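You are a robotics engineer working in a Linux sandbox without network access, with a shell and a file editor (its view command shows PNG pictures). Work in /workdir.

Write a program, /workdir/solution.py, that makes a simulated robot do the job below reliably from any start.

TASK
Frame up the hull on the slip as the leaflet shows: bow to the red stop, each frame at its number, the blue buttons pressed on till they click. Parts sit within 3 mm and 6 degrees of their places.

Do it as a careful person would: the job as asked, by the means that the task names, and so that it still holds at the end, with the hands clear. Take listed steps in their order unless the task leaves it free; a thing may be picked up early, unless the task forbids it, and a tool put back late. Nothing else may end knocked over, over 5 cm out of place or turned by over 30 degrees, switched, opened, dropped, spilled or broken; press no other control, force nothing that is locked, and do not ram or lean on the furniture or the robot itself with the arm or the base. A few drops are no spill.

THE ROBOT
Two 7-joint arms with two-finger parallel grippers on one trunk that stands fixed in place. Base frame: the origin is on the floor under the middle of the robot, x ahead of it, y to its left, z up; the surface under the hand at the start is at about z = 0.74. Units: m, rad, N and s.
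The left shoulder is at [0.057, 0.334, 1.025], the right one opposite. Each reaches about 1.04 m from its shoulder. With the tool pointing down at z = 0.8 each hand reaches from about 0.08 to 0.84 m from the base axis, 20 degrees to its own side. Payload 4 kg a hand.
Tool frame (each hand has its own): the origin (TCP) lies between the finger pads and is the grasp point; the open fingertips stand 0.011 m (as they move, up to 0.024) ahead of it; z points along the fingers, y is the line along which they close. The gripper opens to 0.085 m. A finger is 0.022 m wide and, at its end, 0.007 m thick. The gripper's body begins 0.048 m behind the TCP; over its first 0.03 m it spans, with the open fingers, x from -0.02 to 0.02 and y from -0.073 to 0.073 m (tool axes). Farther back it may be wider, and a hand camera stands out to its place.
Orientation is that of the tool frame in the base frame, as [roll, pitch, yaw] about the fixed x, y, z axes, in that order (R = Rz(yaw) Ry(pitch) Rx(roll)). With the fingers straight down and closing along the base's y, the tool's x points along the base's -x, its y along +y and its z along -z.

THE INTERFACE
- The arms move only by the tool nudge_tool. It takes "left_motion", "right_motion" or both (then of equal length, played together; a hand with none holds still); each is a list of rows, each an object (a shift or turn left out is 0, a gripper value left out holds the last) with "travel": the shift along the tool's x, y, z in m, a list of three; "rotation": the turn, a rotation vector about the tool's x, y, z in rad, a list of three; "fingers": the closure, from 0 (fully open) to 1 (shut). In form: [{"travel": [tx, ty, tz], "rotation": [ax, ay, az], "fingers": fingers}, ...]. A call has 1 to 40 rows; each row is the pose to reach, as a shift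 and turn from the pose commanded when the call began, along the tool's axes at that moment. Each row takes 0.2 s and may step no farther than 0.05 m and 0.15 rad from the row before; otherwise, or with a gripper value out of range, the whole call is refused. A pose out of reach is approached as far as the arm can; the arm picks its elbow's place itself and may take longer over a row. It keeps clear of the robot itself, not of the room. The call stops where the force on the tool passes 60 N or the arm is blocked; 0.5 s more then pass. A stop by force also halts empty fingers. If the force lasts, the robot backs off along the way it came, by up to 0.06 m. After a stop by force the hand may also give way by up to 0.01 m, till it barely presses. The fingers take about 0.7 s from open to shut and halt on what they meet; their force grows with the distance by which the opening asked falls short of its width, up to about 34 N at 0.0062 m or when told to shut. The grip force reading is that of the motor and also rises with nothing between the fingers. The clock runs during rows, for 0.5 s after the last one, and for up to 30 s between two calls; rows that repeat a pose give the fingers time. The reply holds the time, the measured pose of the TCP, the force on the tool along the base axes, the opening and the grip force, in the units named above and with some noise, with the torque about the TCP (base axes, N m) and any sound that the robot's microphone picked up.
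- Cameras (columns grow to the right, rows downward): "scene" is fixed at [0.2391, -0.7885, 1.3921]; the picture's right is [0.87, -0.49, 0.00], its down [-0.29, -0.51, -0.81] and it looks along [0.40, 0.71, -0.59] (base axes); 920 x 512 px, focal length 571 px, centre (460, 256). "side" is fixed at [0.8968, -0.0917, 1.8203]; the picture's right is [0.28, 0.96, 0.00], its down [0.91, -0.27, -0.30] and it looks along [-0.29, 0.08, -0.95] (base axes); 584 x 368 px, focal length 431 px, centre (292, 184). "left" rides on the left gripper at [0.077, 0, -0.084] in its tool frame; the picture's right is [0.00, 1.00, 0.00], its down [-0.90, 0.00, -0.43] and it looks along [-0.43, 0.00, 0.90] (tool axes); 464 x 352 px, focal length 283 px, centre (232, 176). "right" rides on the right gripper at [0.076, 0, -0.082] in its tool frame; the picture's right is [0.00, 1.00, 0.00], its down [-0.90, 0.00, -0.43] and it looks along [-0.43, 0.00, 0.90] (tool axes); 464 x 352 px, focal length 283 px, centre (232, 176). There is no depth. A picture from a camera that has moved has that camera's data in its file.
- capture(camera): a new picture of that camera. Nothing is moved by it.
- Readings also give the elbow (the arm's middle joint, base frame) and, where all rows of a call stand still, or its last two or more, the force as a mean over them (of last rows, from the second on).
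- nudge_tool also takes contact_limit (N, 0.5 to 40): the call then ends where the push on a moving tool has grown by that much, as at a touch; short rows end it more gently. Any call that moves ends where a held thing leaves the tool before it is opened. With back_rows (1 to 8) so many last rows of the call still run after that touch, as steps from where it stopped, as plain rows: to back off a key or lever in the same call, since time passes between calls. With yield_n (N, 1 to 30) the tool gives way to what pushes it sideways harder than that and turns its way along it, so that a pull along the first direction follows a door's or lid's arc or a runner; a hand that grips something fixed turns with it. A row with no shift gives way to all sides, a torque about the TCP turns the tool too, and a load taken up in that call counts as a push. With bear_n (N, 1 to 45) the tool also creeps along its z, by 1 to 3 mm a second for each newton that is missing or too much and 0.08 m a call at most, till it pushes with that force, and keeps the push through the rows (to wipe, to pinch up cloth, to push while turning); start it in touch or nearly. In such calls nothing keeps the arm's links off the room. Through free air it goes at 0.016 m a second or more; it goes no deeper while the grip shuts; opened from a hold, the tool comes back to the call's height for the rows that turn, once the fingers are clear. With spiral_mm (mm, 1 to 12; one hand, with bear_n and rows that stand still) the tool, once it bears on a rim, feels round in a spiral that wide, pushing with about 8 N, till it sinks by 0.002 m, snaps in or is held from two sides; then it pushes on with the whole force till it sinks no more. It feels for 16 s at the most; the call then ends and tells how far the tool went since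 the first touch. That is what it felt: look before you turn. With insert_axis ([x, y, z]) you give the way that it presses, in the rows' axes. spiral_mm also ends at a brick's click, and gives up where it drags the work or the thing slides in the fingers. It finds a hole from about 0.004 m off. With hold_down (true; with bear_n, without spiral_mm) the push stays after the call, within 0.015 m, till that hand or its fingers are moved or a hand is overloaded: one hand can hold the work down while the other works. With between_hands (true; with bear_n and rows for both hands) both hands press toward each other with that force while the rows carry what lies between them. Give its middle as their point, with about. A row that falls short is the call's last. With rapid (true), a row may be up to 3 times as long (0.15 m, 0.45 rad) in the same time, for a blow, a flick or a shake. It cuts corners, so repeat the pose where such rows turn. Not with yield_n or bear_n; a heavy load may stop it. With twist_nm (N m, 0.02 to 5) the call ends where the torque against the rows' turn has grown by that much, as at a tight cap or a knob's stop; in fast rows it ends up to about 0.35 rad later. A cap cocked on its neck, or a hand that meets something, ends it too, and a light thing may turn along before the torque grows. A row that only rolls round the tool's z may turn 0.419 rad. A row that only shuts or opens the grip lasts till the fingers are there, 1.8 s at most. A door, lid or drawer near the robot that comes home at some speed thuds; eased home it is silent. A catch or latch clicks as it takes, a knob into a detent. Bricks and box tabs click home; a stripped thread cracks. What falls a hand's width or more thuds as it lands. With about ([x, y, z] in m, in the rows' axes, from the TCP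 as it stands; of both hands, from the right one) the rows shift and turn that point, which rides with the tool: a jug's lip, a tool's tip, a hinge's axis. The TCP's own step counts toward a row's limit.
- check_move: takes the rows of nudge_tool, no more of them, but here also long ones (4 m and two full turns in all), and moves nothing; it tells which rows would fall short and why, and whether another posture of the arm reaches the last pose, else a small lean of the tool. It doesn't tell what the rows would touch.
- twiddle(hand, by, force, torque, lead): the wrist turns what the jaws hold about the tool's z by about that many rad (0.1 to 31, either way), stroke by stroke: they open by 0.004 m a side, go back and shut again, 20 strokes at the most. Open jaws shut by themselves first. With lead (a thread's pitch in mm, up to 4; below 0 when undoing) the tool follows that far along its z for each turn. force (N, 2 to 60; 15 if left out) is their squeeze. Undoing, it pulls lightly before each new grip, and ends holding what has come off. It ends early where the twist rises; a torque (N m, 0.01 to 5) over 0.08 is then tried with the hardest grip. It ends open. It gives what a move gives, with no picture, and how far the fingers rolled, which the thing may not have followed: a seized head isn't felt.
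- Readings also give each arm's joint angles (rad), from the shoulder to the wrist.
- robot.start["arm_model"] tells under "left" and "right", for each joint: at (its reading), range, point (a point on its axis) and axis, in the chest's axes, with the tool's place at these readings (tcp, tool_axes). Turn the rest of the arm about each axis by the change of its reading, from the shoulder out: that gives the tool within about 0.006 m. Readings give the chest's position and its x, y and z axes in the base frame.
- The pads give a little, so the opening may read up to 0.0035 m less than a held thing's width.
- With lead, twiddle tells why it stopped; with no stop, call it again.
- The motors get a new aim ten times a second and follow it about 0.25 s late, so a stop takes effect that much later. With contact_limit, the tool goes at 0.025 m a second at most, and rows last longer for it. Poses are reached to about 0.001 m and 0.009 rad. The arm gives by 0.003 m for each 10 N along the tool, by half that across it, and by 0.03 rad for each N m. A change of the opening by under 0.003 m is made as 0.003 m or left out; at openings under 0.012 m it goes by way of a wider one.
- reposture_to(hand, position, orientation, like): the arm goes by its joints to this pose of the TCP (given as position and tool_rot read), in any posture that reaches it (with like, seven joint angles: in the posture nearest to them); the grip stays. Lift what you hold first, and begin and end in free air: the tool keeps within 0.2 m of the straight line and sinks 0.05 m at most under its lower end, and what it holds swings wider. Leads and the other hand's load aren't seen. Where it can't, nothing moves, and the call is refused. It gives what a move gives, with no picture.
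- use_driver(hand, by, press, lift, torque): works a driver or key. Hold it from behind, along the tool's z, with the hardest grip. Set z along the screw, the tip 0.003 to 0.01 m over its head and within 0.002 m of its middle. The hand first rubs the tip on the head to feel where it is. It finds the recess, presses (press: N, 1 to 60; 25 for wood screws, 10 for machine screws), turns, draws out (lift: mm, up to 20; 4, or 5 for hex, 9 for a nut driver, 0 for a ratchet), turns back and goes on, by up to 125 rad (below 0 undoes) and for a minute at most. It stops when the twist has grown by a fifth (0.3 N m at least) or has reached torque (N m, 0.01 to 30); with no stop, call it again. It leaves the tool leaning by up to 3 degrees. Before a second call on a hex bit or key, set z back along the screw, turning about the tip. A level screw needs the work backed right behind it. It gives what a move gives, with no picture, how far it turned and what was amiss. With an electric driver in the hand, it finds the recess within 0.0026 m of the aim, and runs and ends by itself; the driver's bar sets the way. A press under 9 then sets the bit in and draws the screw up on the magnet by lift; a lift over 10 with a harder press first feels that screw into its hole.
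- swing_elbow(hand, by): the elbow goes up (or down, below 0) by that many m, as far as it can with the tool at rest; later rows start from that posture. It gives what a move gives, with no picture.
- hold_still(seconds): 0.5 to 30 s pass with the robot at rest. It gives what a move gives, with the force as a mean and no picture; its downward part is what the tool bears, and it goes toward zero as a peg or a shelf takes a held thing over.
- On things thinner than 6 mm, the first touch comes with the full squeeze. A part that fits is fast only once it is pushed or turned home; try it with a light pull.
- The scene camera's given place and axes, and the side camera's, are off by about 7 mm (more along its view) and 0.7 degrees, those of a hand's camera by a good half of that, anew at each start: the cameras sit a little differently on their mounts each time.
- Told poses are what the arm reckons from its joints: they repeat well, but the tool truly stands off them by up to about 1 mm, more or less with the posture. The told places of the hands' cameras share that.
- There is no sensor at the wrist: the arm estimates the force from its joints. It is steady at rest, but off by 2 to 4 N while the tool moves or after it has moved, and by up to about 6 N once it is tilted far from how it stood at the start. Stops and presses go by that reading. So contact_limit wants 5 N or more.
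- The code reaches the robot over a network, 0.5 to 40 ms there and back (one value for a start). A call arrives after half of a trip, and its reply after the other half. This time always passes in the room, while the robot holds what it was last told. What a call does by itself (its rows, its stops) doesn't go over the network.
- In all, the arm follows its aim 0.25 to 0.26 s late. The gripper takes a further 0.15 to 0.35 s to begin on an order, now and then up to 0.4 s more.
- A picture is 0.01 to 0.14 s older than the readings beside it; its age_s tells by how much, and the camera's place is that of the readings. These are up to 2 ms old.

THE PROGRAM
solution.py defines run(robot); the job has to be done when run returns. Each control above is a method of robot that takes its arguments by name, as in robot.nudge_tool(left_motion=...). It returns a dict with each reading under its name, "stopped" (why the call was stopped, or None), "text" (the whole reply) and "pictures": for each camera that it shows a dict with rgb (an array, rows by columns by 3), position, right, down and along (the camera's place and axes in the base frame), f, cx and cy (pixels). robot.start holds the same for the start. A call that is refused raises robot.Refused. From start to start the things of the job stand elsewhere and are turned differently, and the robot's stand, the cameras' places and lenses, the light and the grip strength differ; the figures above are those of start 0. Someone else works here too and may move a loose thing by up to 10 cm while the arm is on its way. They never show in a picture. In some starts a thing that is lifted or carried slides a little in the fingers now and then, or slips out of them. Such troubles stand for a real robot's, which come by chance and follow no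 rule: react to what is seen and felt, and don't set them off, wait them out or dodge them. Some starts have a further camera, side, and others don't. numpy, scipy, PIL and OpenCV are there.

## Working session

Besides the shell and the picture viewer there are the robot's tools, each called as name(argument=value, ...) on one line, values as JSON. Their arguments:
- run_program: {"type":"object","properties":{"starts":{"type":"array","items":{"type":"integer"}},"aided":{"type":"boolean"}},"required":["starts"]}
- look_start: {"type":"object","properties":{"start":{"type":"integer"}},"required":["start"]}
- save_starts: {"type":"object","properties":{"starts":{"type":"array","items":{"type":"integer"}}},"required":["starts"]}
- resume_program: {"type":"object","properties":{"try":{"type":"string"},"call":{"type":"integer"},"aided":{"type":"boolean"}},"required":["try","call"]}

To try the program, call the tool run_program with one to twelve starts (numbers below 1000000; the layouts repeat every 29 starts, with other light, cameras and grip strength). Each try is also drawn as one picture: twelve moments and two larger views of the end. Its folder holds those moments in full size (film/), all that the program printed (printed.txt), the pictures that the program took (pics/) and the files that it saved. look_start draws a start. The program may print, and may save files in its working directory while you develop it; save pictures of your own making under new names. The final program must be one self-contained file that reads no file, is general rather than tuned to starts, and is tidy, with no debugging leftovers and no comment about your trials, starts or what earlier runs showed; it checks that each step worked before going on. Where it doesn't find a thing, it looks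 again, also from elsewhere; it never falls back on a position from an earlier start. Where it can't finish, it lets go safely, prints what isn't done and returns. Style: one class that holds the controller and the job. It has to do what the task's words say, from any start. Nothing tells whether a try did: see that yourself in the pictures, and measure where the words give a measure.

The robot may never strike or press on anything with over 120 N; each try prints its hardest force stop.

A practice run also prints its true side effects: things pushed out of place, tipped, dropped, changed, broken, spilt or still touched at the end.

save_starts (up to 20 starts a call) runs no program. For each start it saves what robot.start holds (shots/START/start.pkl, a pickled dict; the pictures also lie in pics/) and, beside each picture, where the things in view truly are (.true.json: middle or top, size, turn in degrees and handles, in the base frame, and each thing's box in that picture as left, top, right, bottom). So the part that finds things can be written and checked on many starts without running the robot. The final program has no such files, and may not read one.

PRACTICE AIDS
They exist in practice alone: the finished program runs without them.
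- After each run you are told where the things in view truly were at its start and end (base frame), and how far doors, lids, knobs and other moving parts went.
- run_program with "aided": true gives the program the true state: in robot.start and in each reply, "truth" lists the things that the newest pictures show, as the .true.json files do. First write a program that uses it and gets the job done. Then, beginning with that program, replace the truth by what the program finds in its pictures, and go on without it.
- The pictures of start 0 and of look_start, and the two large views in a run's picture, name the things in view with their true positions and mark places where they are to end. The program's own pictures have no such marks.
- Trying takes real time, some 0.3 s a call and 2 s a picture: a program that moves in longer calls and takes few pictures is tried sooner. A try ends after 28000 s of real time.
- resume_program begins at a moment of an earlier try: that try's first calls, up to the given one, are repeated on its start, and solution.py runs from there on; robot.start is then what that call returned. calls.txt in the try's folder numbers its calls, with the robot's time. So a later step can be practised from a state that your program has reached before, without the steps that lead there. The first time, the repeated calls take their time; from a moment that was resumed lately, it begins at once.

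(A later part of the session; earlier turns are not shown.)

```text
go left t 16.6 err [-0.1 -0.2  0. ] [-0.2  0.6  1.7] None F [2.3, -0.1, -1.0] [0.072, 0.85, -0.412, 1.121, 0.325, 1.232, 0.754]
hold left t 17.6 err [-0.2 -0.3  0. ] [-0.2  0.6  1.7] None F [2.2, 0.2, -0.8] [0.072, 0.85, -0.412, 1.121, 0.326, 1.232, 0.756]
grip 0.018 18.7 0.0184 0.0
go left t 22.8 err [0.4 0.5 0.9] [-4.  -2.4  1.3] None F [1.4, -1.8, 0.4] [0.33, 0.805, 0.152, 1.136, -0.12, 1.206, -1.405]
hold left t 23.9 err [ 0.7  0.5 -0.1] [-4.3 -0.1 -1.7] None F [1.5, -2.1, 0.6] [0.33, 0.806, 0.15, 1.136, -0.119, 1.204, -1.403]
go left t 26.5 err [-0.9 -0.1  1.4] [ 1.6 -2.   0. ] None F [0.6, -0.6, 0.5] [-0.829, 0.25, -0.452, 1.751, 0.117, 1.168, 0.344]
go right t 29.4 err [0.2 0.  0.4] [ 0.   1.6 -1.8] None F [-0.9, 0.1, 0.0] [0.649, 0.323, 0.199, 1.541, -0.066, 1.285, 1.127]
go right t 32.4 err [-0.1 -0.3  0.1] [ 5.   0.1 -0.6] None F [-1.4, 1.2, 0.6] [0.833, 0.148, 0.478, 1.902, 0.134, 0.693, -0.461]
hold right t 33.4 err [-0.  -0.3 -0.1] [3.2 0.1 1.5] None F [-1.5, 1.2, 0.6] [0.833, 0.15, 0.478, 1.901, 0.136, 0.693, -0.461]
go right t 35.7 err [ 0.7 -0.4 -1.1] [-3.2 -1.9 -1.5] None F [0.2, 0.3, -1.0] [1.143, 0.464, 0.445, 1.477, 0.145, 0.922, -0.843]
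hold right t 36.7 err [ 0.7 -0.4 -1. ] [-3.2 -1.9 -1.5] None F [0.0, 0.2, -0.9] [1.143, 0.464, 0.445, 1.477, 0.145, 0.922, -0.843]
grip 0.085 38.2 0.0851 0.1
go right t 39.9 err [-0.4  0.2 -0.1] [-5.6 -0.   2. ] None F [-1.8, -0.3, 0.1] [0.634, 1.126, 0.229, 0.459, -0.202, 1.571, -0.532]
hold right t 40.9 err [-0.2  0.2 -0.4] [-5.6 -2.  -0. ] None F [-1.3, 0.4, 0.4] [0.635, 1.124, 0.23, 0.463, -0.202, 1.567, -0.532]
grip 0.03 42.4 0.0299 0.1
go right t 44.7 err [ 0.3 -0.5 -0.3] [-4.2 -3.2  1.7] None F [0.0, 1.2, -0.5] [0.665, 1.124, 0.372, 0.476, -0.328, 1.569, -1.717]
hold right t 45.8 err [ 0.3 -0.5  0.1] [-3.2 -2.9  5.7] None F [0.0, 1.1, -0.3] [0.665, 1.124, 0.37, 0.475, -0.328, 1.569, -1.716]
grip 0.018 46.7 0.0179 0.0
go right t 50.8 err [-0.1  1.   0.7] [ 1.3 -2.2  1.3] None F [-1.0, 0.0, -0.4] [0.595, 1.121, 0.035, 0.464, -0.031, 1.555, 0.644]
hold right t 51.8 err [-0.3  1.1  0.2] [ 1.3 -2.2  0.3] None F [-0.9, 0.1, -0.4] [0.595, 1.122, 0.035, 0.464, -0.031, 1.555, 0.642]
go right t 56.0 err [ 2.9 -1.1 -0.7] [1.6 7.  2. ] None F [-0.5, 0.4, 0.6] [-0.079, 0.241, 0.485, 1.763, -0.119, 1.175, 0.6]

start 6: the program ran to its end; ended at 54 s after 41 calls; force stops 0; side effects: none; picture: runs/008_start6/film.png
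truly, at the start (base frame, m): building slip middle [0.487, -0.035, 0.763], turned -90.0 degrees; keel middle [0.379, -0.038, 0.785], turned -90.0 degrees; hull frame middle [0.353, 0.314, 0.773], turned -90.0 degrees; hull frame middle [0.477, 0.271, 0.773], turned -90.0 degrees; hull frame middle [0.353, 0.228, 0.773], turned -90.0 degrees; hull frame middle [0.477, 0.357, 0.773], turned -90.0 degrees; hull frame middle [0.477, 0.228, 0.773], turned -90.0 degrees; hull frame middle [0.353, 0.271, 0.773], turned -90.0 degrees; hull frame middle [0.477, 0.314, 0.773], turned -90.0 degrees; hull frame middle [0.353, 0.357, 0.773], turned -90.0 degrees; stringer middle [0.278, -0.091, 0.756], turned 94.0 degrees; stringer middle [0.339, -0.03, 0.756], turned -90.0 degrees; aft deck middle [0.373, -0.353, 0.765], turned -90.0 degrees; fore deck middle [0.536, -0.366, 0.765], turned 120.0 degrees; deck button middle [0.273, -0.305, 0.755], turned 85.0 degrees; deck button middle [0.33, -0.474, 0.748], turned -178.0 degrees
truly, at the end (base frame, m): building slip middle [0.487, -0.035, 0.763], turned -90.0 degrees; keel middle [0.379, -0.038, 0.785], turned -90.0 degrees; hull frame middle [0.353, 0.314, 0.773], turned -90.0 degrees; hull frame middle [0.477, 0.271, 0.773], turned -90.0 degrees; hull frame middle [0.353, 0.228, 0.773], turned -90.0 degrees; hull frame middle [0.477, 0.357, 0.773], turned -90.0 degrees; hull frame middle [0.477, 0.228, 0.773], turned -90.0 degrees; hull frame middle [0.353, 0.271, 0.773], turned -90.0 degrees; hull frame middle [0.477, 0.314, 0.773], turned -90.0 degrees; hull frame middle [0.353, 0.357, 0.773], turned -90.0 degrees; stringer middle [0.278, -0.091, 0.756], turned 94.0 degrees; stringer middle [0.339, -0.03, 0.756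], turned -90.0 degrees; aft deck middle [0.373, -0.353, 0.765], turned -90.0 degrees; fore deck middle [0.536, -0.366, 0.765], turned 120.0 degrees; deck button middle [0.273, -0.305, 0.755], turned 85.0 degrees; deck button middle [0.33, -0.474, 0.748], turned -178.0 degrees
d left t 12.9 err [0.6 1.  0.1] [ 6.6 -2.   5. ] None F [-0.6, 0.3, -0.8] [-1.995, -0.895, -2.014, 1.428, -0.808, 1.325, 0.017]
grip 0.03 14.4 0.0295 0.0
go left t 16.8 err [-0.2  0.4  0.5] [-3.6 -1.7 -2.3] None F [-1.0, -0.2, -1.0] [-2.093, -0.785, -2.269, 1.438, -0.621, 1.204, 1.126]
hold left t 17.8 err [-0.6  0.1  0.1] [-1.7 -1.1 -0.3] None F [-0.8, 0.3, -0.9] [-2.091, -0.787, -2.269, 1.438, -0.621, 1.204, 1.122]
grip 0.018 18.9 0.0175 0.0
go left t 23.0 err [ 0.2 -0.4  0.3] [-2.4 -0.8  5.3] None F [-0.5, 0.3, -0.7] [-1.937, -1.011, -1.796, 1.429, -0.983, 1.457, -1.1]
hold left t 24.1 err [ 0.4 -0.4  0.4] [-2.4 -0.8  2.3] None F [-0.7, 0.5, -0.7] [-1.939, -1.011, -1.796, 1.429, -0.983, 1.457, -1.096]
go left t 26.8 err [1.4 0.6 0.7] [-3.6  4.  -5. ] None F [0.0, -0.5, -0.9] [-2.822, -0.424, -1.958, 1.728, -0.41, 1.274, 0.963]
go right t 29.8 err [-0.8 -0.3 -0.7] [-2.   1.6 -1.8] None F [1.1, -0.1, 0.4] [-0.344, 0.236, -0.628, 1.681, 0.145, 1.274, 1.255]
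go right t 32.7 err [1.5 0.  1.3] [0.4 0.1 0.2] None F [0.6, -0.3, 2.3] [-0.709, -0.333, -0.431, 2.271, -0.367, 0.77, 0.48]
hold right t 33.7 err [1.3 0.2 0.9] [1.4 0.1 2.7] None F [0.4, -0.5, 1.9] [-0.705, -0.332, -0.428, 2.272, -0.367, 0.77, 0.483]
go right t 35.2 err [-0.3 -0.1 -0.5] [-4.1  0.1  0. ] None F [-0.7, -1.3, 0.5] [-0.942, -0.543, -1.25, 2.054, -0.464, 0.873, -0.141]
hold right t 36.3 err [-0.4 -0.2 -0.5] [1.4 0.1 2.7] None F [-1.1, -0.3, 0.6] [-0.939, -0.538, -1.246, 2.058, -0.466, 0.869, -0.136]
grip 0.085 37.0 0.0852 0.0
go right t 38.7 err [ 0.3 -1.  -0.1] [-0.4  1.   0. ] None F [0.4, -0.6, 0.5] [-2.054, -0.836, -1.991, 1.571, -0.791, 1.264, 0.194]
hold right t 39.7 err [ 0.2 -0.9  0.5] [ 3.6 -2.   0. ] None F [0.4, -0.9, 0.6] [-2.053, -0.833, -1.99, 1.578, -0.792, 1.258, 0.195]
grip 0.03 41.3 0.0295 0.0
go right t 43.6 err [-0.6 -0.1 -0.8] [-10.7   3.2  -8.3] None F [0.4, -0.5, 0.3] [-1.986, -0.983, -1.752, 1.564, -0.963, 1.424, -0.923]
hold right t 44.6 err [-0.3 -0.2 -0.5] [-8.8  3.8 -5.3] None F [0.4, -0.4, 0.5] [-1.988, -0.981, -1.752, 1.564, -0.963, 1.424, -0.92]
grip 0.018 45.8 0.0175 0.1
go right t 49.9 err [-0.1  0.4  0.5] [ 3.  -0.5  5.3] None F [0.7, -0.5, 0.5] [-2.164, -0.716, -2.258, 1.58, -0.597, 1.133, 1.271]
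hold right t 50.9 err [-0.2  0.4  0.5] [ 3.  -0.6  2.3] None F [0.6, -0.5, 0.6] [-2.164, -0.716, -2.258, 1.58, -0.599, 1.134, 1.269]
go right t 54.2 err [-0.4  0.3 -0.4] [ 0.6  4.  -0. ] None F [-0.3, 0.5, 0.6] [-2.749, -0.501, -1.798, 1.737, -0.501, 1.318, 1.058]

start 7: the program ran to its end; ended at 57 s after 41 calls; force stops 0; side effects: none; picture: runs/008_start7/film.png
truly, at the start (base frame, m): building slip middle [0.587, 0.115, 0.763], turned -90.0 degrees; keel middle [0.479, 0.112, 0.785], turned -90.0 degrees; hull frame middle [0.453, 0.464, 0.773], turned -90.0 degrees; hull frame middle [0.577, 0.421, 0.773], turned -90.0 degrees; hull frame middle [0.453, 0.378, 0.773], turned -90.0 degrees; hull frame middle [0.577, 0.507, 0.773], turned -90.0 degrees; hull frame middle [0.577, 0.378, 0.773], turned -90.0 degrees; hull frame middle [0.453, 0.421, 0.773], turned -90.0 degrees; hull frame middle [0.577, 0.464, 0.773], turned -90.0 degrees; hull frame middle [0.453, 0.507, 0.773], turned -90.0 degrees; stringer middle [0.403, 0.03, 0.756], turned 91.0 degrees; stringer middle [0.515, 0.056, 0.756], turned 86.0 degrees; aft deck middle [0.473, -0.203, 0.765], turned -90.0 degrees; fore deck middle [0.66, -0.27, 0.762], turned 6.0 degrees; deck button middle [0.344, -0.176, 0.748], turned -81.0 degrees; deck button middle [0.369, -0.311, 0.755], turned 16.0 degrees
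truly, at the end (base frame, m): building slip middle [0.587, 0.115, 0.763], turned -90.0 degrees; keel middle [0.479, 0.112, 0.785], turned -90.0 degrees; hull frame middle [0.453, 0.464, 0.773], turned -90.0 degrees; hull frame middle [0.577, 0.421, 0.773], turned -90.0 degrees; hull frame middle [0.453, 0.378, 0.773], turned -90.0 degrees; hull frame middle [0.577, 0.507, 0.773], turned -90.0 degrees; hull frame middle [0.577, 0.378, 0.773], turned -90.0 degrees; hull frame middle [0.453, 0.421, 0.773], turned -90.0 degrees; hull frame middle [0.577, 0.464, 0.773], turned -90.0 degrees; hull frame middle [0.453, 0.507, 0.773], turned -90.0 degrees; stringer middle [0.403, 0.03, 0.756], turned 91.0 degrees; stringer middle [0.515, 0.056, 0.756], turned 86.0 degrees; aft deck middle [0.473, -0.203, 0.765], turned -90.0 degrees; fore deck middle [0.66, -0.27, 0.762], turned 6.0 degrees; deck button middle [0.344, -0.176, 0.748], turned -81.0 degrees; deck button middle [0.369, -0.311, 0.755], turned 16.0 degrees
 F [0.8, 0.0, 0.0] [0.131, 0.716, -0.276, 1.346, 0.204, 1.105, -0.44]
hold left t 13.7 err [0.8 1.1 1.6] [ 1.6 -5.   5. ] None F [0.9, 0.0, 0.0] [0.131, 0.716, -0.276, 1.346, 0.204, 1.103, -0.44]
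grip 0.03 15.9 0.0295 0.1
go left t 18.2 err [ 0.3 -0.4 -0.4] [-4.3  0.1 -1.3] None F [0.6, -0.9, 2.1] [-0.017, 0.775, -0.567, 1.335, 0.421, 1.15, 0.634]
hold left t 19.2 err [ 0.5 -0.7  0.1] [-3.6 -1.9 -0.3] None F [0.7, -0.4, 2.2] [-0.016, 0.773, -0.565, 1.335, 0.421, 1.15, 0.63]
grip 0.018 20.3 0.0175 0.0
go left t 24.4 err [-0.6  0.1 -0.7] [ 0.5  1.5 -3.7] None F [0.8, 0.3, 0.4] [0.3, 0.698, 0.03, 1.353, -0.021, 1.094, -1.485]
hold left t 25.4 err [-0.4  0.4 -0.8] [ 0.5  1.5 -1.7] None F [1.0, 0.9, 0.8] [0.298, 0.698, 0.03, 1.353, -0.021, 1.094, -1.487]
go left t 27.9 err [ 0.2 -0.3  1.6] [-0.4 -2.  -7. ] None F [0.8, 0.1, 0.9] [-1.016, 0.291, -0.705, 1.742, 0.202, 1.18, 0.26]
go right t 30.8 err [-0.3  0.2  0.2] [3.  1.6 2.2] None F [1.4, -2.1, 0.6] [0.527, 0.358, 0.068, 1.515, -0.028, 1.269, 1.117]
go right t 33.7 err [-0.   0.1  0.5] [-1.4 -2.9 -4.7] None F [2.9, -2.3, 1.3] [0.726, 0.042, 0.241, 2.011, 0.305, 0.714, -0.686]
hold right t 34.7 err [ 0.1 -0.2 -0.1] [-4.1 -1.9 -4. ] None F [3.0, -2.7, 1.4] [0.726, 0.044, 0.241, 2.011, 0.305, 0.716, -0.684]
go right t 37.0 err [-0.  -1.5  1. ] [-1.4 -1.9  4.3] None F [1.6, -3.6, 0.7] [1.079, 0.374, 0.199, 1.58, 0.34, 0.939, -1.066]
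hold right t 38.0 err [-0.  -1.4  1. ] [-1.4  0.1  2.3] None F [1.6, -3.5, 0.5] [1.079, 0.374, 0.199, 1.58, 0.34, 0.939, -1.066]
grip 0.085 39.5 0.0852 0.0
go right t 41.0 err [0.4 0.8 0.6] [2.6 2.  1. ] None F [0.8, -2.1, -0.7] [0.641, 0.962, 0.035, 0.81, -0.031, 1.37, -0.611]
hold right t 42.0 err [0.2 0.4 0.3] [ 1.6 -2.   2. ] None F [0.7, -2.8, -0.4] [0.641, 0.958, 0.037, 0.819, -0.03, 1.363, -0.613]
grip 0.03 43.5 0.0305 0.2
go right t 46.1 err [ 0.2 -0.8 -0.1] [ 3.5  5.1 -3.3] None F [0.7, -2.2, 0.0] [0.721, 0.963, 0.274, 0.82, -0.236, 1.382, -1.742]
hold right t 47.1 err [ 0.2 -0.6  0. ] [ 3.5  5.1 -1.3] None F [0.4, -1.6, 0.5] [0.721, 0.963, 0.274, 0.82, -0.236, 1.382, -1.74]
grip 0.018 48.2 0.0185 0.0
go right t 52.3 err [-0.5  0.4 -0.2] [-3.1 -2.7  2.3] None F [0.9, -1.2, 0.2] [0.56, 0.97, -0.204, 0.812, 0.176, 1.372, 0.51]
hold right t 53.3 err [-0.5  0.1 -0.5] [-3.1 -2.7 -1.7] None F [0.9, -1.2, 0.0] [0.56, 0.972, -0.204, 0.81, 0.175, 1.372, 0.508]
go right t 57.4 err [1.6 0.6 0. ] [ 0.6 -2.   0. ] None F [0.5, -1.7, -0.2] [-0.293, 0.22, 0.211, 1.766, -0.051, 1.159, 0.52]

start 9: the program ran to its end; ended at 58 s after 41 calls; force stops 0; side effects: none; picture: runs/008_start9/film.png
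truly, at the start (base frame, m): building slip middle [0.614, 0.086, 0.763], turned 90.0 degrees; keel middle [0.479, 0.062, 0.785], turned -90.0 degrees; hull frame middle [0.453, 0.414, 0.773], turned -90.0 degrees; hull frame middle [0.577, 0.371, 0.773], turned -90.0 degrees; hull frame middle [0.453, 0.328, 0.773], turned -90.0 degrees; hull frame middle [0.577, 0.457, 0.773], turned -90.0 degrees; hull frame middle [0.577, 0.328, 0.773], turned -90.0 degrees; hull frame middle [0.453, 0.371, 0.773], turned -90.0 degrees; hull frame middle [0.577, 0.414, 0.773], turned -90.0 degrees; hull frame middle [0.453, 0.457, 0.773], turned -90.0 degrees; stringer middle [0.333, 0.312, 0.742], turned 101.0 degrees; stringer middle [0.439, 0.07, 0.756], turned -90.0 degrees; aft deck middle [0.473, -0.253, 0.765], turned -90.0 degrees; fore deck middle [0.603, -0.257, 0.765], turned -90.0 degrees; deck button middle [0.357, -0.188, 0.748], turned 92.0 degrees; deck button middle [0.356, -0.316, 0.747], turned -4.0 degrees
truly, at the end (base frame, m): building slip middle [0.614, 0.086, 0.763], turned 90.0 degrees; keel middle [0.479, 0.062, 0.785], turned -90.0 degrees; hull frame middle [0.453, 0.414, 0.773], turned -90.0 degrees; hull frame middle [0.577, 0.371, 0.773], turned -90.0 degrees; hull frame middle [0.453, 0.328, 0.773], turned -90.0 degrees; hull frame middle [0.577, 0.457, 0.773], turned -90.0 degrees; hull frame middle [0.577, 0.328, 0.773], turned -90.0 degrees; hull frame middle [0.453, 0.371, 0.773], turned -90.0 degrees; hull frame middle [0.577, 0.414, 0.773], turned -90.0 degrees; hull frame middle [0.453, 0.457, 0.773], turned -90.0 degrees; stringer middle [0.333, 0.312, 0.742], turned 101.0 degrees; stringer middle [0.439, 0.07, 0.756], turned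 -90.0 degrees; aft deck middle [0.473, -0.253, 0.765], turned -90.0 degrees; fore deck middle [0.603, -0.257, 0.765], turned -90.0 degrees; deck button middle [0.357, -0.188, 0.748], turned 92.0 degrees; deck button middle [0.356, -0.316, 0.747], turned -4.0 degrees
 0.03, 1.19, -0.019, 1.18, -0.309]
hold left t 14.6 err [-0.6  0.   0.5] [3.6 0.  3. ] None F [-0.7, 0.2, -0.2] [0.335, 0.773, 0.03, 1.197, -0.019, 1.171, -0.311]
grip 0.03 16.2 0.03 0.0
go left t 18.5 err [1.  0.6 0.4] [-3.6 -1.9 -3.3] None F [-0.2, -1.1, -0.9] [0.182, 0.796, -0.272, 1.189, 0.206, 1.182, 0.771]
hold left t 19.6 err [0.6 0.5 0. ] [-3.6 -1.9 -3.3] None F [1.0, -1.4, -0.8] [0.182, 0.796, -0.272, 1.192, 0.206, 1.178, 0.771]
grip 0.018 20.7 0.0179 0.0
go left t 24.9 err [ 0.2 -0.7 -0.3] [-2.4 -0.8  3.3] None F [-0.3, -0.8, 0.0] [0.48, 0.784, 0.323, 1.208, -0.246, 1.185, -1.379]
hold left t 25.9 err [ 0.3 -0.3  0.2] [-2.4 -0.8  1.3] None F [-0.2, -0.7, 0.0] [0.48, 0.784, 0.321, 1.208, -0.244, 1.187, -1.377]
go left t 28.6 err [0.  0.  1.7] [ 3.6 -0.  -4. ] None F [1.0, -1.3, 0.1] [-0.661, 0.23, -0.243, 1.752, 0.063, 1.164, 0.403]
go right t 31.6 err [-0.1 -0.2 -0.1] [ 4.   3.6 -1.8] None F [-0.3, 0.3, -1.8] [0.288, 0.297, -0.129, 1.532, 0.035, 1.316, 1.148]
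go right t 34.5 err [ 0.8 -0.1  0.8] [-1.4 -1.9 -2.7] None F [-0.2, -1.2, -1.0] [0.33, 0.002, -0.003, 2.049, 0.23, 0.681, -0.485]
hold right t 35.6 err [0.8 0.  0.5] [-5.   0.1 -0.4] None F [-0.1, -0.8, -1.0] [0.33, 0.002, -0.003, 2.049, 0.232, 0.681, -0.483]
go right t 38.0 err [-0.9 -0.9 -1.1] [ 3.2 -4.9 -0.4] None F [-0.2, 0.9, -1.1] [0.726, 0.297, -0.187, 1.705, 0.513, 0.916, -1.171]
hold right t 39.0 err [-1.  -0.8 -0.9] [ 3.2 -4.9 -0.4] None F [-0.1, 0.8, -1.1] [0.726, 0.297, -0.187, 1.705, 0.513, 0.916, -1.171]
grip 0.085 40.6 0.0851 0.1
go right t 42.2 err [-0.4  0.8 -0.5] [-1.6  5.   2. ] None F [0.7, -2.9, -0.8] [0.489, 1.004, -0.255, 0.754, 0.215, 1.41, -0.661]
hold right t 43.3 err [-0.5  0.9 -0.5] [-1.6  2.   2. ] None F [0.5, -2.1, -3.2] [0.489, 0.998, -0.253, 0.761, 0.216, 1.401, -0.663]
grip 0.03 44.8 0.03 0.1
go right t 47.2 err [ 0.3 -0.2  0. ] [ 5.  -2.  -2.3] None F [-0.3, -0.1, -0.2] [0.565, 0.976, -0.007, 0.78, 0.003, 1.381, -1.794]
hold right t 48.2 err [ 0.4 -0.6 -0.2] [ 5.  -2.  -0.3] None F [-0.2, -0.2, -0.2] [0.564, 0.976, -0.007, 0.78, 0.003, 1.381, -1.791]
grip 0.018 49.2 0.0179 0.1
go right t 53.3 err [0.  0.  0.9] [-5.9 -1.7  5.3] None F [-0.3, -1.5, -0.7] [0.438, 1.019, -0.428, 0.754, 0.372, 1.426, 0.497]
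hold right t 54.4 err [0.  0.1 0.2] [-7.8 -1.   3.3] None F [-1.0, -2.0, -1.6] [0.438, 1.019, -0.428, 0.752, 0.37, 1.426, 0.496]
go right t 57.6 err [-1.7 -0.4 -0.6] [ 6.6 -2.  -2. ] None F [1.3, -1.3, -0.9] [-0.586, 0.225, -0.136, 1.761, 0.026, 1.159, 0.44]

start 12: the program ran to its end; ended at 56 s after 41 calls; force stops 0; side effects: none; picture: runs/008_start12/film.png
truly, at the start (base frame, m): building slip middle [0.514, -0.025, 0.763], turned 92.0 degrees; keel middle [0.426, -0.032, 0.785], turned -90.0 degrees; hull frame middle [0.397, 0.32, 0.773], turned -90.0 degrees; hull frame middle [0.522, 0.278, 0.773], turned -90.0 degrees; hull frame middle [0.398, 0.234, 0.773], turned -90.0 degrees; hull frame middle [0.521, 0.364, 0.773], turned -90.0 degrees; hull frame middle [0.522, 0.235, 0.773], turned -90.0 degrees; hull frame middle [0.398, 0.277, 0.773], turned -90.0 degrees; hull frame middle [0.521, 0.321, 0.773], turned -90.0 degrees; hull frame middle [0.397, 0.363, 0.773], turned -90.0 degrees; stringer middle [0.35, -0.024, 0.756], turned -90.0 degrees; stringer middle [0.386, -0.024, 0.756], turned -90.0 degrees; aft deck middle [0.423, -0.346, 0.765], turned -90.0 degrees; fore deck middle [0.631, -0.4, 0.758], turned 34.0 degrees; deck button middle [0.32, -0.363, 0.755], turned -57.0 degrees; deck button middle [0.327, -0.433, 0.755], turned -74.0 degrees
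truly, at the end (base frame, m): building slip middle [0.514, -0.025, 0.763], turned 92.0 degrees; keel middle [0.426, -0.032, 0.785], turned -90.0 degrees; hull frame middle [0.397, 0.32, 0.773], turned -90.0 degrees; hull frame middle [0.522, 0.278, 0.773], turned -90.0 degrees; hull frame middle [0.398, 0.234, 0.773], turned -90.0 degrees; hull frame middle [0.521, 0.364, 0.773], turned -90.0 degrees; hull frame middle [0.522, 0.235, 0.773], turned -90.0 degrees; hull frame middle [0.398, 0.277, 0.773], turned -90.0 degrees; hull frame middle [0.521, 0.321, 0.773], turned -90.0 degrees; hull frame middle [0.397, 0.363, 0.773], turned -90.0 degrees; stringer middle [0.35, -0.024, 0.756], turned -90.0 degrees; stringer middle [0.386, -0.024, 0.756], turned -90.0 degrees; aft deck middle [0.423, -0.346, 0.765], turned -90.0 degrees; fore deck middle [0.631, -0.4, 0.758], turned 34.0 degrees; deck button middle [0.32, -0.363, 0.755], turned -57.0 degrees; deck button middle [0.327, -0.433, 0.755], turned -74.0 degrees
-0.824, 1.358, 0.618, 1.213, -1.023]
hold left t 13.2 err [-0.3  0.2 -0.1] [ 0.4 -0.  -2. ] None F [0.4, -0.7, -1.2] [0.152, 0.834, -0.824, 1.367, 0.62, 1.206, -1.026]
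grip 0.03 14.5 0.0297 0.0
go left t 16.8 err [-0.1  0.   0. ] [-0.1 -2.8 -1.3] None F [-0.3, -0.1, 0.1] [0.059, 0.948, -1.093, 1.365, 0.84, 1.319, 0.052]
hold left t 17.8 err [-0.2 -0.1  0. ] [-0.1 -2.8 -0.3] None F [-0.3, 0.0, 0.1] [0.059, 0.946, -1.091, 1.365, 0.84, 1.319, 0.051]
grip 0.018 18.9 0.0175 0.2
go left t 23.1 err [0.1 0.1 1. ] [-1.3  2.2 -0.7] None F [0.3, 1.2, -1.2] [0.281, 0.749, -0.536, 1.368, 0.391, 1.131, -2.087]
hold left t 24.1 err [-0.2  0.1  0.5] [-0.6  4.1 -3.7] None F [0.3, 1.2, -1.2] [0.281, 0.75, -0.536, 1.367, 0.393, 1.131, -2.084]
go left t 27.7 err [-0.9 -1.7  0.7] [ 3.6 -5.   2. ] None F [-1.0, 0.5, 0.3] [-1.339, 0.506, -1.293, 1.744, 0.51, 1.279, -0.075]
go right t 30.6 err [-0.4 -0.4  0.3] [ 2.   3.6 -1.8] None F [0.3, 1.4, 0.3] [-0.18, 0.175, -0.471, 1.665, 0.079, 1.326, 1.264]
go right t 33.6 err [0.6 0.3 0.5] [-3.2 -3.9  0.4] None F [3.1, 2.9, 1.8] [-0.433, -0.176, -0.344, 2.196, -0.148, 0.668, 0.178]
hold right t 34.6 err [ 0.4 -0.1  0.5] [-1.4 -3.9  1.3] None F [3.2, 2.5, 2.2] [-0.431, -0.176, -0.342, 2.196, -0.15, 0.668, 0.182]
go right t 36.8 err [-0.3  1.1 -0.6] [-3.2 -3.9  0.4] None F [1.2, -0.9, 0.9] [-0.185, 0.175, -1.121, 1.97, 0.661, 0.913, -1.274]
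hold right t 37.8 err [-0.2  0.4 -0.5] [-3.2 -4.9  0.4] None F [0.7, -0.1, 0.3] [-0.188, 0.171, -1.121, 1.972, 0.66, 0.908, -1.269]
grip 0.085 38.5 0.0851 0.1
go right t 40.6 err [-0.6 -0.3  0.5] [ 1.6  7.  -0. ] None F [-0.3, 0.9, 0.4] [0.0, 0.822, -0.918, 1.461, 0.668, 1.196, -1.011]
hold right t 41.6 err [-0.7 -0.3  0.5] [ 1.6  7.  -0. ] None F [-0.2, 0.9, 0.4] [0.0, 0.822, -0.916, 1.461, 0.668, 1.196, -1.011]
grip 0.03 43.9 0.0301 0.1
go right t 46.2 err [0.4 0.2 0.1] [ 3.   0.5 -3.3] None F [-0.4, 1.6, 0.4] [0.131, 0.721, -0.63, 1.471, 0.449, 1.094, -2.072]
hold right t 47.2 err [ 0.3  0.3 -0.1] [ 3.6  1.8 -0.3] None F [-0.7, 1.7, 0.3] [0.129, 0.723, -0.63, 1.471, 0.45, 1.096, -2.07]
grip 0.018 48.3 0.0178 0.1
go right t 52.5 err [ 0.   0.1 -0.1] [ 0.7 -4.1  2.3] None F [-0.8, 1.3, -0.6] [-0.087, 0.955, -1.192, 1.466, 0.899, 1.328, 0.051]
hold right t 53.5 err [ 0.  -0.3  0.2] [ 0.6 -4.1 -1.7] None F [-1.0, 1.3, -0.2] [-0.087, 0.953, -1.192, 1.466, 0.897, 1.328, 0.049]
go right t 56.1 err [ 0.7 -0.1  1.6] [-0.6 -5.  -2. ] None F [2.2, 1.8, 0.0] [-1.349, 0.546, -1.344, 1.735, 0.552, 1.309, -0.113]

start 15: the program ran to its end; ended at 59 s after 41 calls; force stops 0; side effects: none; picture: runs/008_start15/film.png
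truly, at the start (base frame, m): building slip middle [0.637, 0.015, 0.763], turned -90.0 degrees; keel middle [0.529, 0.012, 0.785], turned -90.0 degrees; hull frame middle [0.503, 0.364, 0.773], turned -90.0 degrees; hull frame middle [0.627, 0.321, 0.773], turned -90.0 degrees; hull frame middle [0.503, 0.278, 0.773], turned -90.0 degrees; hull frame middle [0.627, 0.407, 0.773], turned -90.0 degrees; hull frame middle [0.627, 0.278, 0.773], turned -90.0 degrees; hull frame middle [0.503, 0.321, 0.773], turned -90.0 degrees; hull frame middle [0.627, 0.364, 0.773], turned -90.0 degrees; hull frame middle [0.503, 0.407, 0.773], turned -90.0 degrees; stringer middle [0.424, 0.247, 0.756], turned 95.0 degrees; stringer middle [0.489, 0.02, 0.756], turned -90.0 degrees; aft deck middle [0.523, -0.303, 0.765], turned -90.0 degrees; fore deck middle [0.698, -0.351, 0.763], turned -176.0 degrees; deck button middle [0.399, -0.169, 0.748], turned 118.0 degrees; deck button middle [0.405, -0.298, 0.747], turned -172.0 degrees
truly, at the end (base frame, m): building slip middle [0.637, 0.015, 0.763], turned -90.0 degrees; keel middle [0.529, 0.012, 0.785], turned -90.0 degrees; hull frame middle [0.503, 0.364, 0.773], turned -90.0 degrees; hull frame middle [0.627, 0.321, 0.773], turned -90.0 degrees; hull frame middle [0.503, 0.278, 0.773], turned -90.0 degrees; hull frame middle [0.627, 0.407, 0.773], turned -90.0 degrees; hull frame middle [0.627, 0.278, 0.773], turned -90.0 degrees; hull frame middle [0.503, 0.321, 0.773], turned -90.0 degrees; hull frame middle [0.627, 0.364, 0.773], turned -90.0 degrees; hull frame middle [0.503, 0.407, 0.773], turned -90.0 degrees; stringer middle [0.424, 0.247, 0.756], turned 95.0 degrees; stringer middle [0.489, 0.02, 0.756], turned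 -90.0 degrees; aft deck middle [0.523, -0.303, 0.765], turned -90.0 degrees; fore deck middle [0.698, -0.351, 0.763], turned -176.0 degrees; deck button middle [0.399, -0.169, 0.748], turned 118.0 degrees; deck button middle [0.405, -0.298, 0.747], turned -172.0 degrees
.035, 0.946, 0.026, 1.299, -0.429]
hold left t 13.0 err [-0.2  0.   0. ] [-3.6 -2.   2. ] None F [-0.8, -0.4, -0.4] [0.398, 0.894, -0.037, 0.955, 0.026, 1.29, -0.429]
grip 0.03 14.6 0.0304 0.0
go left t 16.9 err [ 0.2  0.2 -0.3] [ 0.5 -1.5 -5.3] None F [-0.3, -0.5, 1.5] [0.297, 0.916, -0.297, 0.946, 0.244, 1.307, 0.682]
hold left t 18.0 err [ 0.2  0.2 -0.3] [ 0.5 -1.5 -3.3] None F [-0.3, -0.6, 1.5] [0.298, 0.916, -0.295, 0.944, 0.243, 1.307, 0.681]
grip 0.018 19.1 0.0184 0.0
go left t 23.3 err [ 0.2 -0.2  0.3] [ 0.2  0.6 -1.7] None F [0.8, 0.2, 1.4] [0.513, 0.897, 0.241, 0.955, -0.194, 1.307, -1.529]
hold left t 24.3 err [ 0.1 -0.3  0.2] [-0.2 -0.6 -3.7] None F [0.8, 0.1, 1.4] [0.511, 0.897, 0.239, 0.956, -0.192, 1.307, -1.527]
go left t 28.0 err [-0.4 -1.2  1.8] [-1.6  4.   4. ] None F [1.6, -0.1, 0.4] [-0.576, 0.225, -0.138, 1.754, 0.033, 1.169, 0.424]
go right t 31.0 err [-0.1  0.4 -0.9] [ 2.   1.6 -1.8] None F [2.6, -1.1, 0.7] [0.033, 0.424, -0.318, 1.405, 0.129, 1.335, 1.215]
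go right t 33.9 err [ 0.3 -0.1  1.3] [ 0.5 -4.9 -2.7] None F [2.9, 0.4, -0.4] [0.079, 0.086, -0.056, 1.962, 0.105, 0.651, -0.206]
hold right t 34.9 err [0.4 0.  1.1] [-1.4 -5.9 -0.7] None F [2.7, 0.6, -0.6] [0.08, 0.086, -0.056, 1.96, 0.106, 0.653, -0.206]
go right t 37.3 err [-0.5 -1.1 -0.6] [-1.4  4.1  2.3] None F [2.1, -1.2, -0.1] [0.565, 0.3, -0.166, 1.695, 0.449, 0.859, -0.96]
hold right t 38.3 err [-0.6 -1.  -0.5] [-1.4  4.1  2.3] None F [2.2, -1.1, -0.2] [0.565, 0.3, -0.166, 1.695, 0.449, 0.859, -0.96]
grip 0.085 39.8 0.0852 0.0
go right t 42.1 err [0.  0.1 1.1] [-1.6 -0.   4. ] None F [0.9, -1.1, -0.2] [0.386, 0.942, -0.194, 0.864, 0.162, 1.346, -0.534]
hold right t 43.2 err [-0.2  0.1  1.2] [-1.6 -0.   4. ] None F [1.0, -1.2, -0.2] [0.386, 0.942, -0.194, 0.866, 0.162, 1.346, -0.534]
grip 0.03 46.1 0.0296 0.0
go right t 48.4 err [-0.1  0.2  0.2] [ 5.  -2.  -5.3] None F [2.4, -2.5, -0.4] [0.482, 0.927, 0.07, 0.883, -0.061, 1.33, -1.651]
hold right t 49.5 err [ 0.  -0.2  0.2] [ 5.  -2.  -3.3] None F [2.2, -2.4, -0.2] [0.482, 0.927, 0.07, 0.883, -0.061, 1.33, -1.649]
grip 0.018 50.6 0.0176 0.0
go right t 54.8 err [ 0.1  0.4 -0.4] [-6.4  3.   0.3] None F [1.5, -1.8, 0.4] [0.307, 0.979, -0.433, 0.85, 0.367, 1.379, 0.586]
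hold right t 55.8 err [-0.1  0.8 -0.5] [-6.4  3.  -1.7] None F [1.9, -1.8, 0.6] [0.307, 0.979, -0.433, 0.85, 0.367, 1.379, 0.585]
go right t 58.9 err [ 0.2 -2.  -1.9] [ 8.6 -5.  -2. ] None F [1.8, 0.4, -1.0] [-0.607, 0.232, -0.157, 1.759, 0.028, 1.154, 0.442]

start 17: the program ran to its end; ended at 60 s after 41 calls; force stops 0; side effects: none; picture: runs/008_start17/film.png
truly, at the start (base frame, m): building slip middle [0.567, 0.037, 0.763], turned 81.0 degrees; keel middle [0.429, 0.012, 0.785], turned -90.0 degrees; hull frame middle [0.403, 0.364, 0.773], turned -90.0 degrees; hull frame middle [0.527, 0.321, 0.773], turned -90.0 degrees; hull frame middle [0.403, 0.278, 0.773], turned -90.0 degrees; hull frame middle [0.527, 0.407, 0.773], turned -90.0 degrees; hull frame middle [0.527, 0.278, 0.773], turned -90.0 degrees; hull frame middle [0.403, 0.321, 0.773], turned -90.0 degrees; hull frame middle [0.527, 0.364, 0.773], turned -90.0 degrees; hull frame middle [0.403, 0.407, 0.773], turned -90.0 degrees; stringer middle [0.353, 0.02, 0.756], turned -90.0 degrees; stringer middle [0.389, 0.02, 0.756], turned -90.0 degrees; aft deck middle [0.423, -0.303, 0.765], turned -90.0 degrees; fore deck middle [0.553, -0.307, 0.765], turned -90.0 degrees; deck button middle [0.335, -0.252, 0.755], turned -150.0 degrees; deck button middle [0.307, -0.355, 0.748], turned -82.0 degrees
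truly, at the end (base frame, m): building slip middle [0.567, 0.037, 0.763], turned 81.0 degrees; keel middle [0.429, 0.012, 0.785], turned -90.0 degrees; hull frame middle [0.403, 0.364, 0.773], turned -90.0 degrees; hull frame middle [0.527, 0.321, 0.773], turned -90.0 degrees; hull frame middle [0.403, 0.278, 0.773], turned -90.0 degrees; hull frame middle [0.527, 0.407, 0.773], turned -90.0 degrees; hull frame middle [0.527, 0.278, 0.773], turned -90.0 degrees; hull frame middle [0.403, 0.321, 0.773], turned -90.0 degrees; hull frame middle [0.527, 0.364, 0.773], turned -90.0 degrees; hull frame middle [0.403, 0.407, 0.773], turned -90.0 degrees; stringer middle [0.353, 0.02, 0.756], turned -90.0 degrees; stringer middle [0.389, 0.02, 0.756], turned -90.0 degrees; aft deck middle [0.423, -0.303, 0.765], turned -90.0 degrees; fore deck middle [0.553, -0.307, 0.765], turned -90.0 degrees; deck button middle [0.335, -0.252, 0.755], turned -150.0 degrees; deck button middle [0.307, -0.355, 0.748], turned -82.0 degrees
 -0.716, 1.288, 0.543, 1.216, -0.812]
hold left t 14.2 err [0.4 0.5 1. ] [1.6 3.  3. ] None F [-0.6, 0.1, -0.9] [0.072, 0.834, -0.716, 1.288, 0.545, 1.216, -0.812]
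grip 0.03 16.8 0.0301 0.0
go left t 19.2 err [-0.6  0.5 -0.3] [-1.3 -2.2 -5.3] None F [0.1, 0.0, -0.2] [-0.037, 0.937, -1.007, 1.297, 0.784, 1.311, 0.264]
hold left t 20.2 err [-0.6  0.2  0. ] [ 0.3 -3.7 -2.3] None F [0.1, -0.1, -0.2] [-0.037, 0.937, -1.005, 1.297, 0.784, 1.311, 0.26]
grip 0.018 21.4 0.018 0.1
go left t 25.5 err [-0.4  0.5  0. ] [-2.4 -0.8  0.3] None F [-0.6, -0.3, -0.4] [0.195, 0.763, -0.44, 1.307, 0.326, 1.14, -1.883]
hold left t 26.6 err [ 0.4 -0.2 -0.2] [-2.4 -0.8  0.3] None F [-0.2, -0.4, -1.1] [0.197, 0.764, -0.438, 1.302, 0.326, 1.143, -1.885]
go left t 29.4 err [-1.   0.3  1.4] [ 3.6  1.  -0. ] None F [1.4, -1.1, 0.4] [-1.347, 0.546, -1.346, 1.735, 0.555, 1.316, -0.117]
go right t 32.4 err [-0.3 -0.4 -0.1] [ 0.   3.6 -0.8] None F [1.1, 1.0, -0.7] [0.073, 0.22, -0.319, 1.641, 0.07, 1.295, 1.168]
go right t 35.4 err [ 0.4 -0.1 -0.8] [ 1.4 -8.9  2.7] None F [2.3, 0.5, 0.2] [-0.124, -0.155, -0.26, 2.19, 0.033, 0.651, -0.164]
hold right t 36.4 err [0.5 0.2 0.3] [ 0.4 -8.9  5.2] None F [1.8, 0.8, -0.1] [-0.122, -0.155, -0.26, 2.189, 0.035, 0.654, -0.162]
go right t 39.0 err [ 0.9  0.  -0.7] [ 1.4  5.1 -1.3] None F [0.7, 1.7, 0.2] [0.29, 0.197, -0.693, 1.881, 0.613, 0.932, -1.288]
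hold right t 40.0 err [ 0.9  0.  -0.6] [ 1.4  5.1 -1.3] None F [0.6, 1.6, 0.1] [0.29, 0.195, -0.693, 1.881, 0.613, 0.932, -1.288]
grip 0.085 41.6 0.0851 0.0
go right t 43.1 err [ 0.5 -0.1 -0.4] [-1.6  2.  -6. ] None F [0.9, 1.4, -0.7] [0.253, 0.892, -0.646, 1.133, 0.511, 1.272, -0.866]
hold right t 44.1 err [ 0.1 -0.6 -0.5] [-0.6 -2.  -5. ] None F [0.4, -0.6, -0.4] [0.253, 0.887, -0.644, 1.143, 0.511, 1.264, -0.867]
grip 0.03 45.7 0.0301 0.1
go right t 48.2 err [-0.4  0.5  0.5] [ 0.5 -1.5  1.7] None F [0.9, 1.0, -1.3] [0.377, 0.827, -0.353, 1.147, 0.276, 1.211, -1.941]
hold right t 49.3 err [-0.4  0.3  0.3] [-0.2  0.6  3.7] None F [0.9, 1.0, -1.3] [0.375, 0.827, -0.354, 1.147, 0.276, 1.211, -1.939]
grip 0.018 50.6 0.018 0.0
go right t 54.8 err [0.1 0.3 0.1] [-3.6  1.9 -1.7] None F [1.9, -0.1, -1.2] [0.171, 0.965, -0.892, 1.127, 0.717, 1.351, 0.244]
hold right t 55.9 err [ 0.1 -0.7  0.2] [-2.6  1.6 -3.7] None F [1.5, 1.2, -0.7] [0.169, 0.965, -0.892, 1.129, 0.716, 1.349, 0.243]
go right t 59.6 err [ 1.9  0.1 -1.9] [0.4 2.  3. ] None F [0.4, -0.5, -1.2] [-1.119, 0.342, -0.869, 1.74, 0.279, 1.19, 0.176]

start 18: the program ran to its end; ended at 57 s after 41 calls; force stops 0; side effects: none; picture: runs/008_start18/film.png
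truly, at the start (base frame, m): building slip middle [0.576, -0.057, 0.763], turned -90.0 degrees; keel middle [0.429, -0.088, 0.785], turned -90.0 degrees; hull frame middle [0.403, 0.264, 0.773], turned -90.0 degrees; hull frame middle [0.527, 0.221, 0.773], turned -90.0 degrees; hull frame middle [0.403, 0.178, 0.773], turned -90.0 degrees; hull frame middle [0.527, 0.307, 0.773], turned -90.0 degrees; hull frame middle [0.527, 0.178, 0.773], turned -90.0 degrees; hull frame middle [0.403, 0.221, 0.773], turned -90.0 degrees; hull frame middle [0.527, 0.264, 0.773], turned -90.0 degrees; hull frame middle [0.403, 0.307, 0.773], turned -90.0 degrees; stringer middle [0.338, -0.112, 0.756], turned 89.0 degrees; stringer middle [0.389, -0.08, 0.756], turned -90.0 degrees; aft deck middle [0.423, -0.403, 0.765], turned -90.0 degrees; fore deck middle [0.604, -0.43, 0.761], turned -50.0 degrees; deck button middle [0.297, -0.45, 0.748], turned 85.0 degrees; deck button middle [0.3, -0.476, 0.748], turned -94.0 degrees
truly, at the end (base frame, m): building slip middle [0.576, -0.057, 0.763], turned -90.0 degrees; keel middle [0.429, -0.088, 0.785], turned -90.0 degrees; hull frame middle [0.403, 0.264, 0.773], turned -90.0 degrees; hull frame middle [0.527, 0.221, 0.773], turned -90.0 degrees; hull frame middle [0.403, 0.178, 0.773], turned -90.0 degrees; hull frame middle [0.527, 0.307, 0.773], turned -90.0 degrees; hull frame middle [0.527, 0.178, 0.773], turned -90.0 degrees; hull frame middle [0.403, 0.221, 0.773], turned -90.0 degrees; hull frame middle [0.527, 0.264, 0.773], turned -90.0 degrees; hull frame middle [0.403, 0.307, 0.773], turned -90.0 degrees; stringer middle [0.338, -0.112, 0.756], turned 89.0 degrees; stringer middle [0.389, -0.08, 0.756],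 turned -90.0 degrees; aft deck middle [0.423, -0.403, 0.765], turned -90.0 degrees; fore deck middle [0.604, -0.43, 0.761], turned -50.0 degrees; deck button middle [0.297, -0.45, 0.748], turned 85.0 degrees; deck button middle [0.3, -0.476, 0.748], turned -94.0 degrees
8, 1.318, -0.855]
hold left t 14.3 err [-0.7 -0.4 -0.1] [-3.6 -0.   2. ] None F [0.2, -0.2, 0.4] [0.297, 0.927, -0.635, 1.051, 0.511, 1.306, -0.86]
grip 0.03 15.8 0.03 0.1
go left t 18.2 err [ 0.6  0.  -0.3] [ 2.7  1.4 -3.3] None F [-0.9, 0.5, -0.6] [0.227, 0.997, -0.869, 1.035, 0.712, 1.384, 0.265]
hold left t 19.2 err [ 0.5 -0.2  0. ] [ 3.   0.5 -1.3] None F [-0.9, 0.4, -0.6] [0.227, 0.997, -0.869, 1.035, 0.712, 1.384, 0.264]
grip 0.018 20.4 0.018 0.0
go left t 24.4 err [ 0.1 -0.7  0.1] [-1.3  2.2  0.3] None F [0.1, 0.1, 0.4] [0.407, 0.876, -0.36, 1.049, 0.286, 1.264, -1.953]
hold left t 25.5 err [0.2 0.1 0. ] [-1.3  2.2  0.3] None F [-0.7, -0.6, -0.4] [0.403, 0.874, -0.361, 1.051, 0.284, 1.262, -1.953]
go left t 29.3 err [ 0.2 -0.4 -0.1] [ 0.6 -4.   2. ] None F [-0.5, -0.7, -0.2] [-1.077, 0.312, -0.794, 1.745, 0.237, 1.182, 0.215]
go right t 32.2 err [ 0.  -0.2  0.1] [-2.   1.6 -3.8] None F [-0.4, 0.3, 1.0] [-0.391, 0.298, -0.614, 1.662, 0.182, 1.241, 1.306]
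go right t 35.1 err [ 0.7 -0.3 -0. ] [ 5.9 -3.9  0.8] None F [1.0, -0.9, 0.7] [-0.705, -0.143, -0.361, 2.173, -0.314, 0.702, 0.538]
hold right t 36.1 err [ 0.3 -0.3 -0.1] [ 5.1 -3.9  6.4] None F [0.9, -0.8, 0.4] [-0.703, -0.143, -0.36, 2.173, -0.312, 0.702, 0.539]
go right t 37.8 err [ 0.1  0.3 -0.8] [-7.8  0.1 -1.7] None F [0.3, 0.5, 2.4] [-1.058, -0.23, -1.435, 2.051, -0.068, 0.716, -0.379]
hold right t 38.8 err [-0.   0.3 -0.9] [-5.   0.1  0.6] None F [0.3, -0.4, 2.3] [-1.051, -0.227, -1.428, 2.053, -0.068, 0.712, -0.375]
grip 0.085 39.5 0.0852 0.0
go right t 41.5 err [-0.1 -0.3 -0.2] [ 1.6  5.  -2. ] None F [-0.3, 1.0, 1.2] [-2.332, -0.888, -2.182, 1.29, -0.717, 1.319, 0.138]
hold right t 42.5 err [-0.2 -0.4 -0.1] [ 3.6 -0.  -2. ] None F [-0.8, 0.7, 2.1] [-2.33, -0.885, -2.182, 1.297, -0.721, 1.312, 0.141]
grip 0.03 44.4 0.03 0.0
go right t 46.7 err [ 0.   0.2 -0.4] [-1.2  3.4 -7.3] None F [0.2, 1.8, 1.8] [-2.258, -0.99, -1.946, 1.283, -0.901, 1.435, -0.99]
hold right t 47.7 err [0.2 0.5 0.4] [-1.2  3.4 -3.3] None F [0.1, 1.5, 1.5] [-2.258, -0.99, -1.946, 1.283, -0.901, 1.436, -0.986]
grip 0.018 48.9 0.018 0.0
go right t 53.0 err [ 0.6 -0.4 -0.3] [-5.7 -3.9  3.3] None F [0.2, 1.9, 2.1] [-2.435, -0.801, -2.45, 1.3, -0.506, 1.211, 1.232]
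hold right t 54.0 err [ 0.6 -0.  -0.5] [-5.7 -3.9  1.3] None F [0.0, 2.0, 2.0] [-2.435, -0.803, -2.449, 1.3, -0.506, 1.211, 1.229]
go right t 56.7 err [ 0.  -1.6 -1.4] [ 7.6 -2.   0. ] None F [-0.5, -0.2, 0.7] [-2.822, -0.428, -1.948, 1.737, -0.421, 1.271, 0.974]

start 23: the program ran to its end; ended at 56 s after 41 calls; force stops 0; side effects: none; picture: runs/008_start23/film.png
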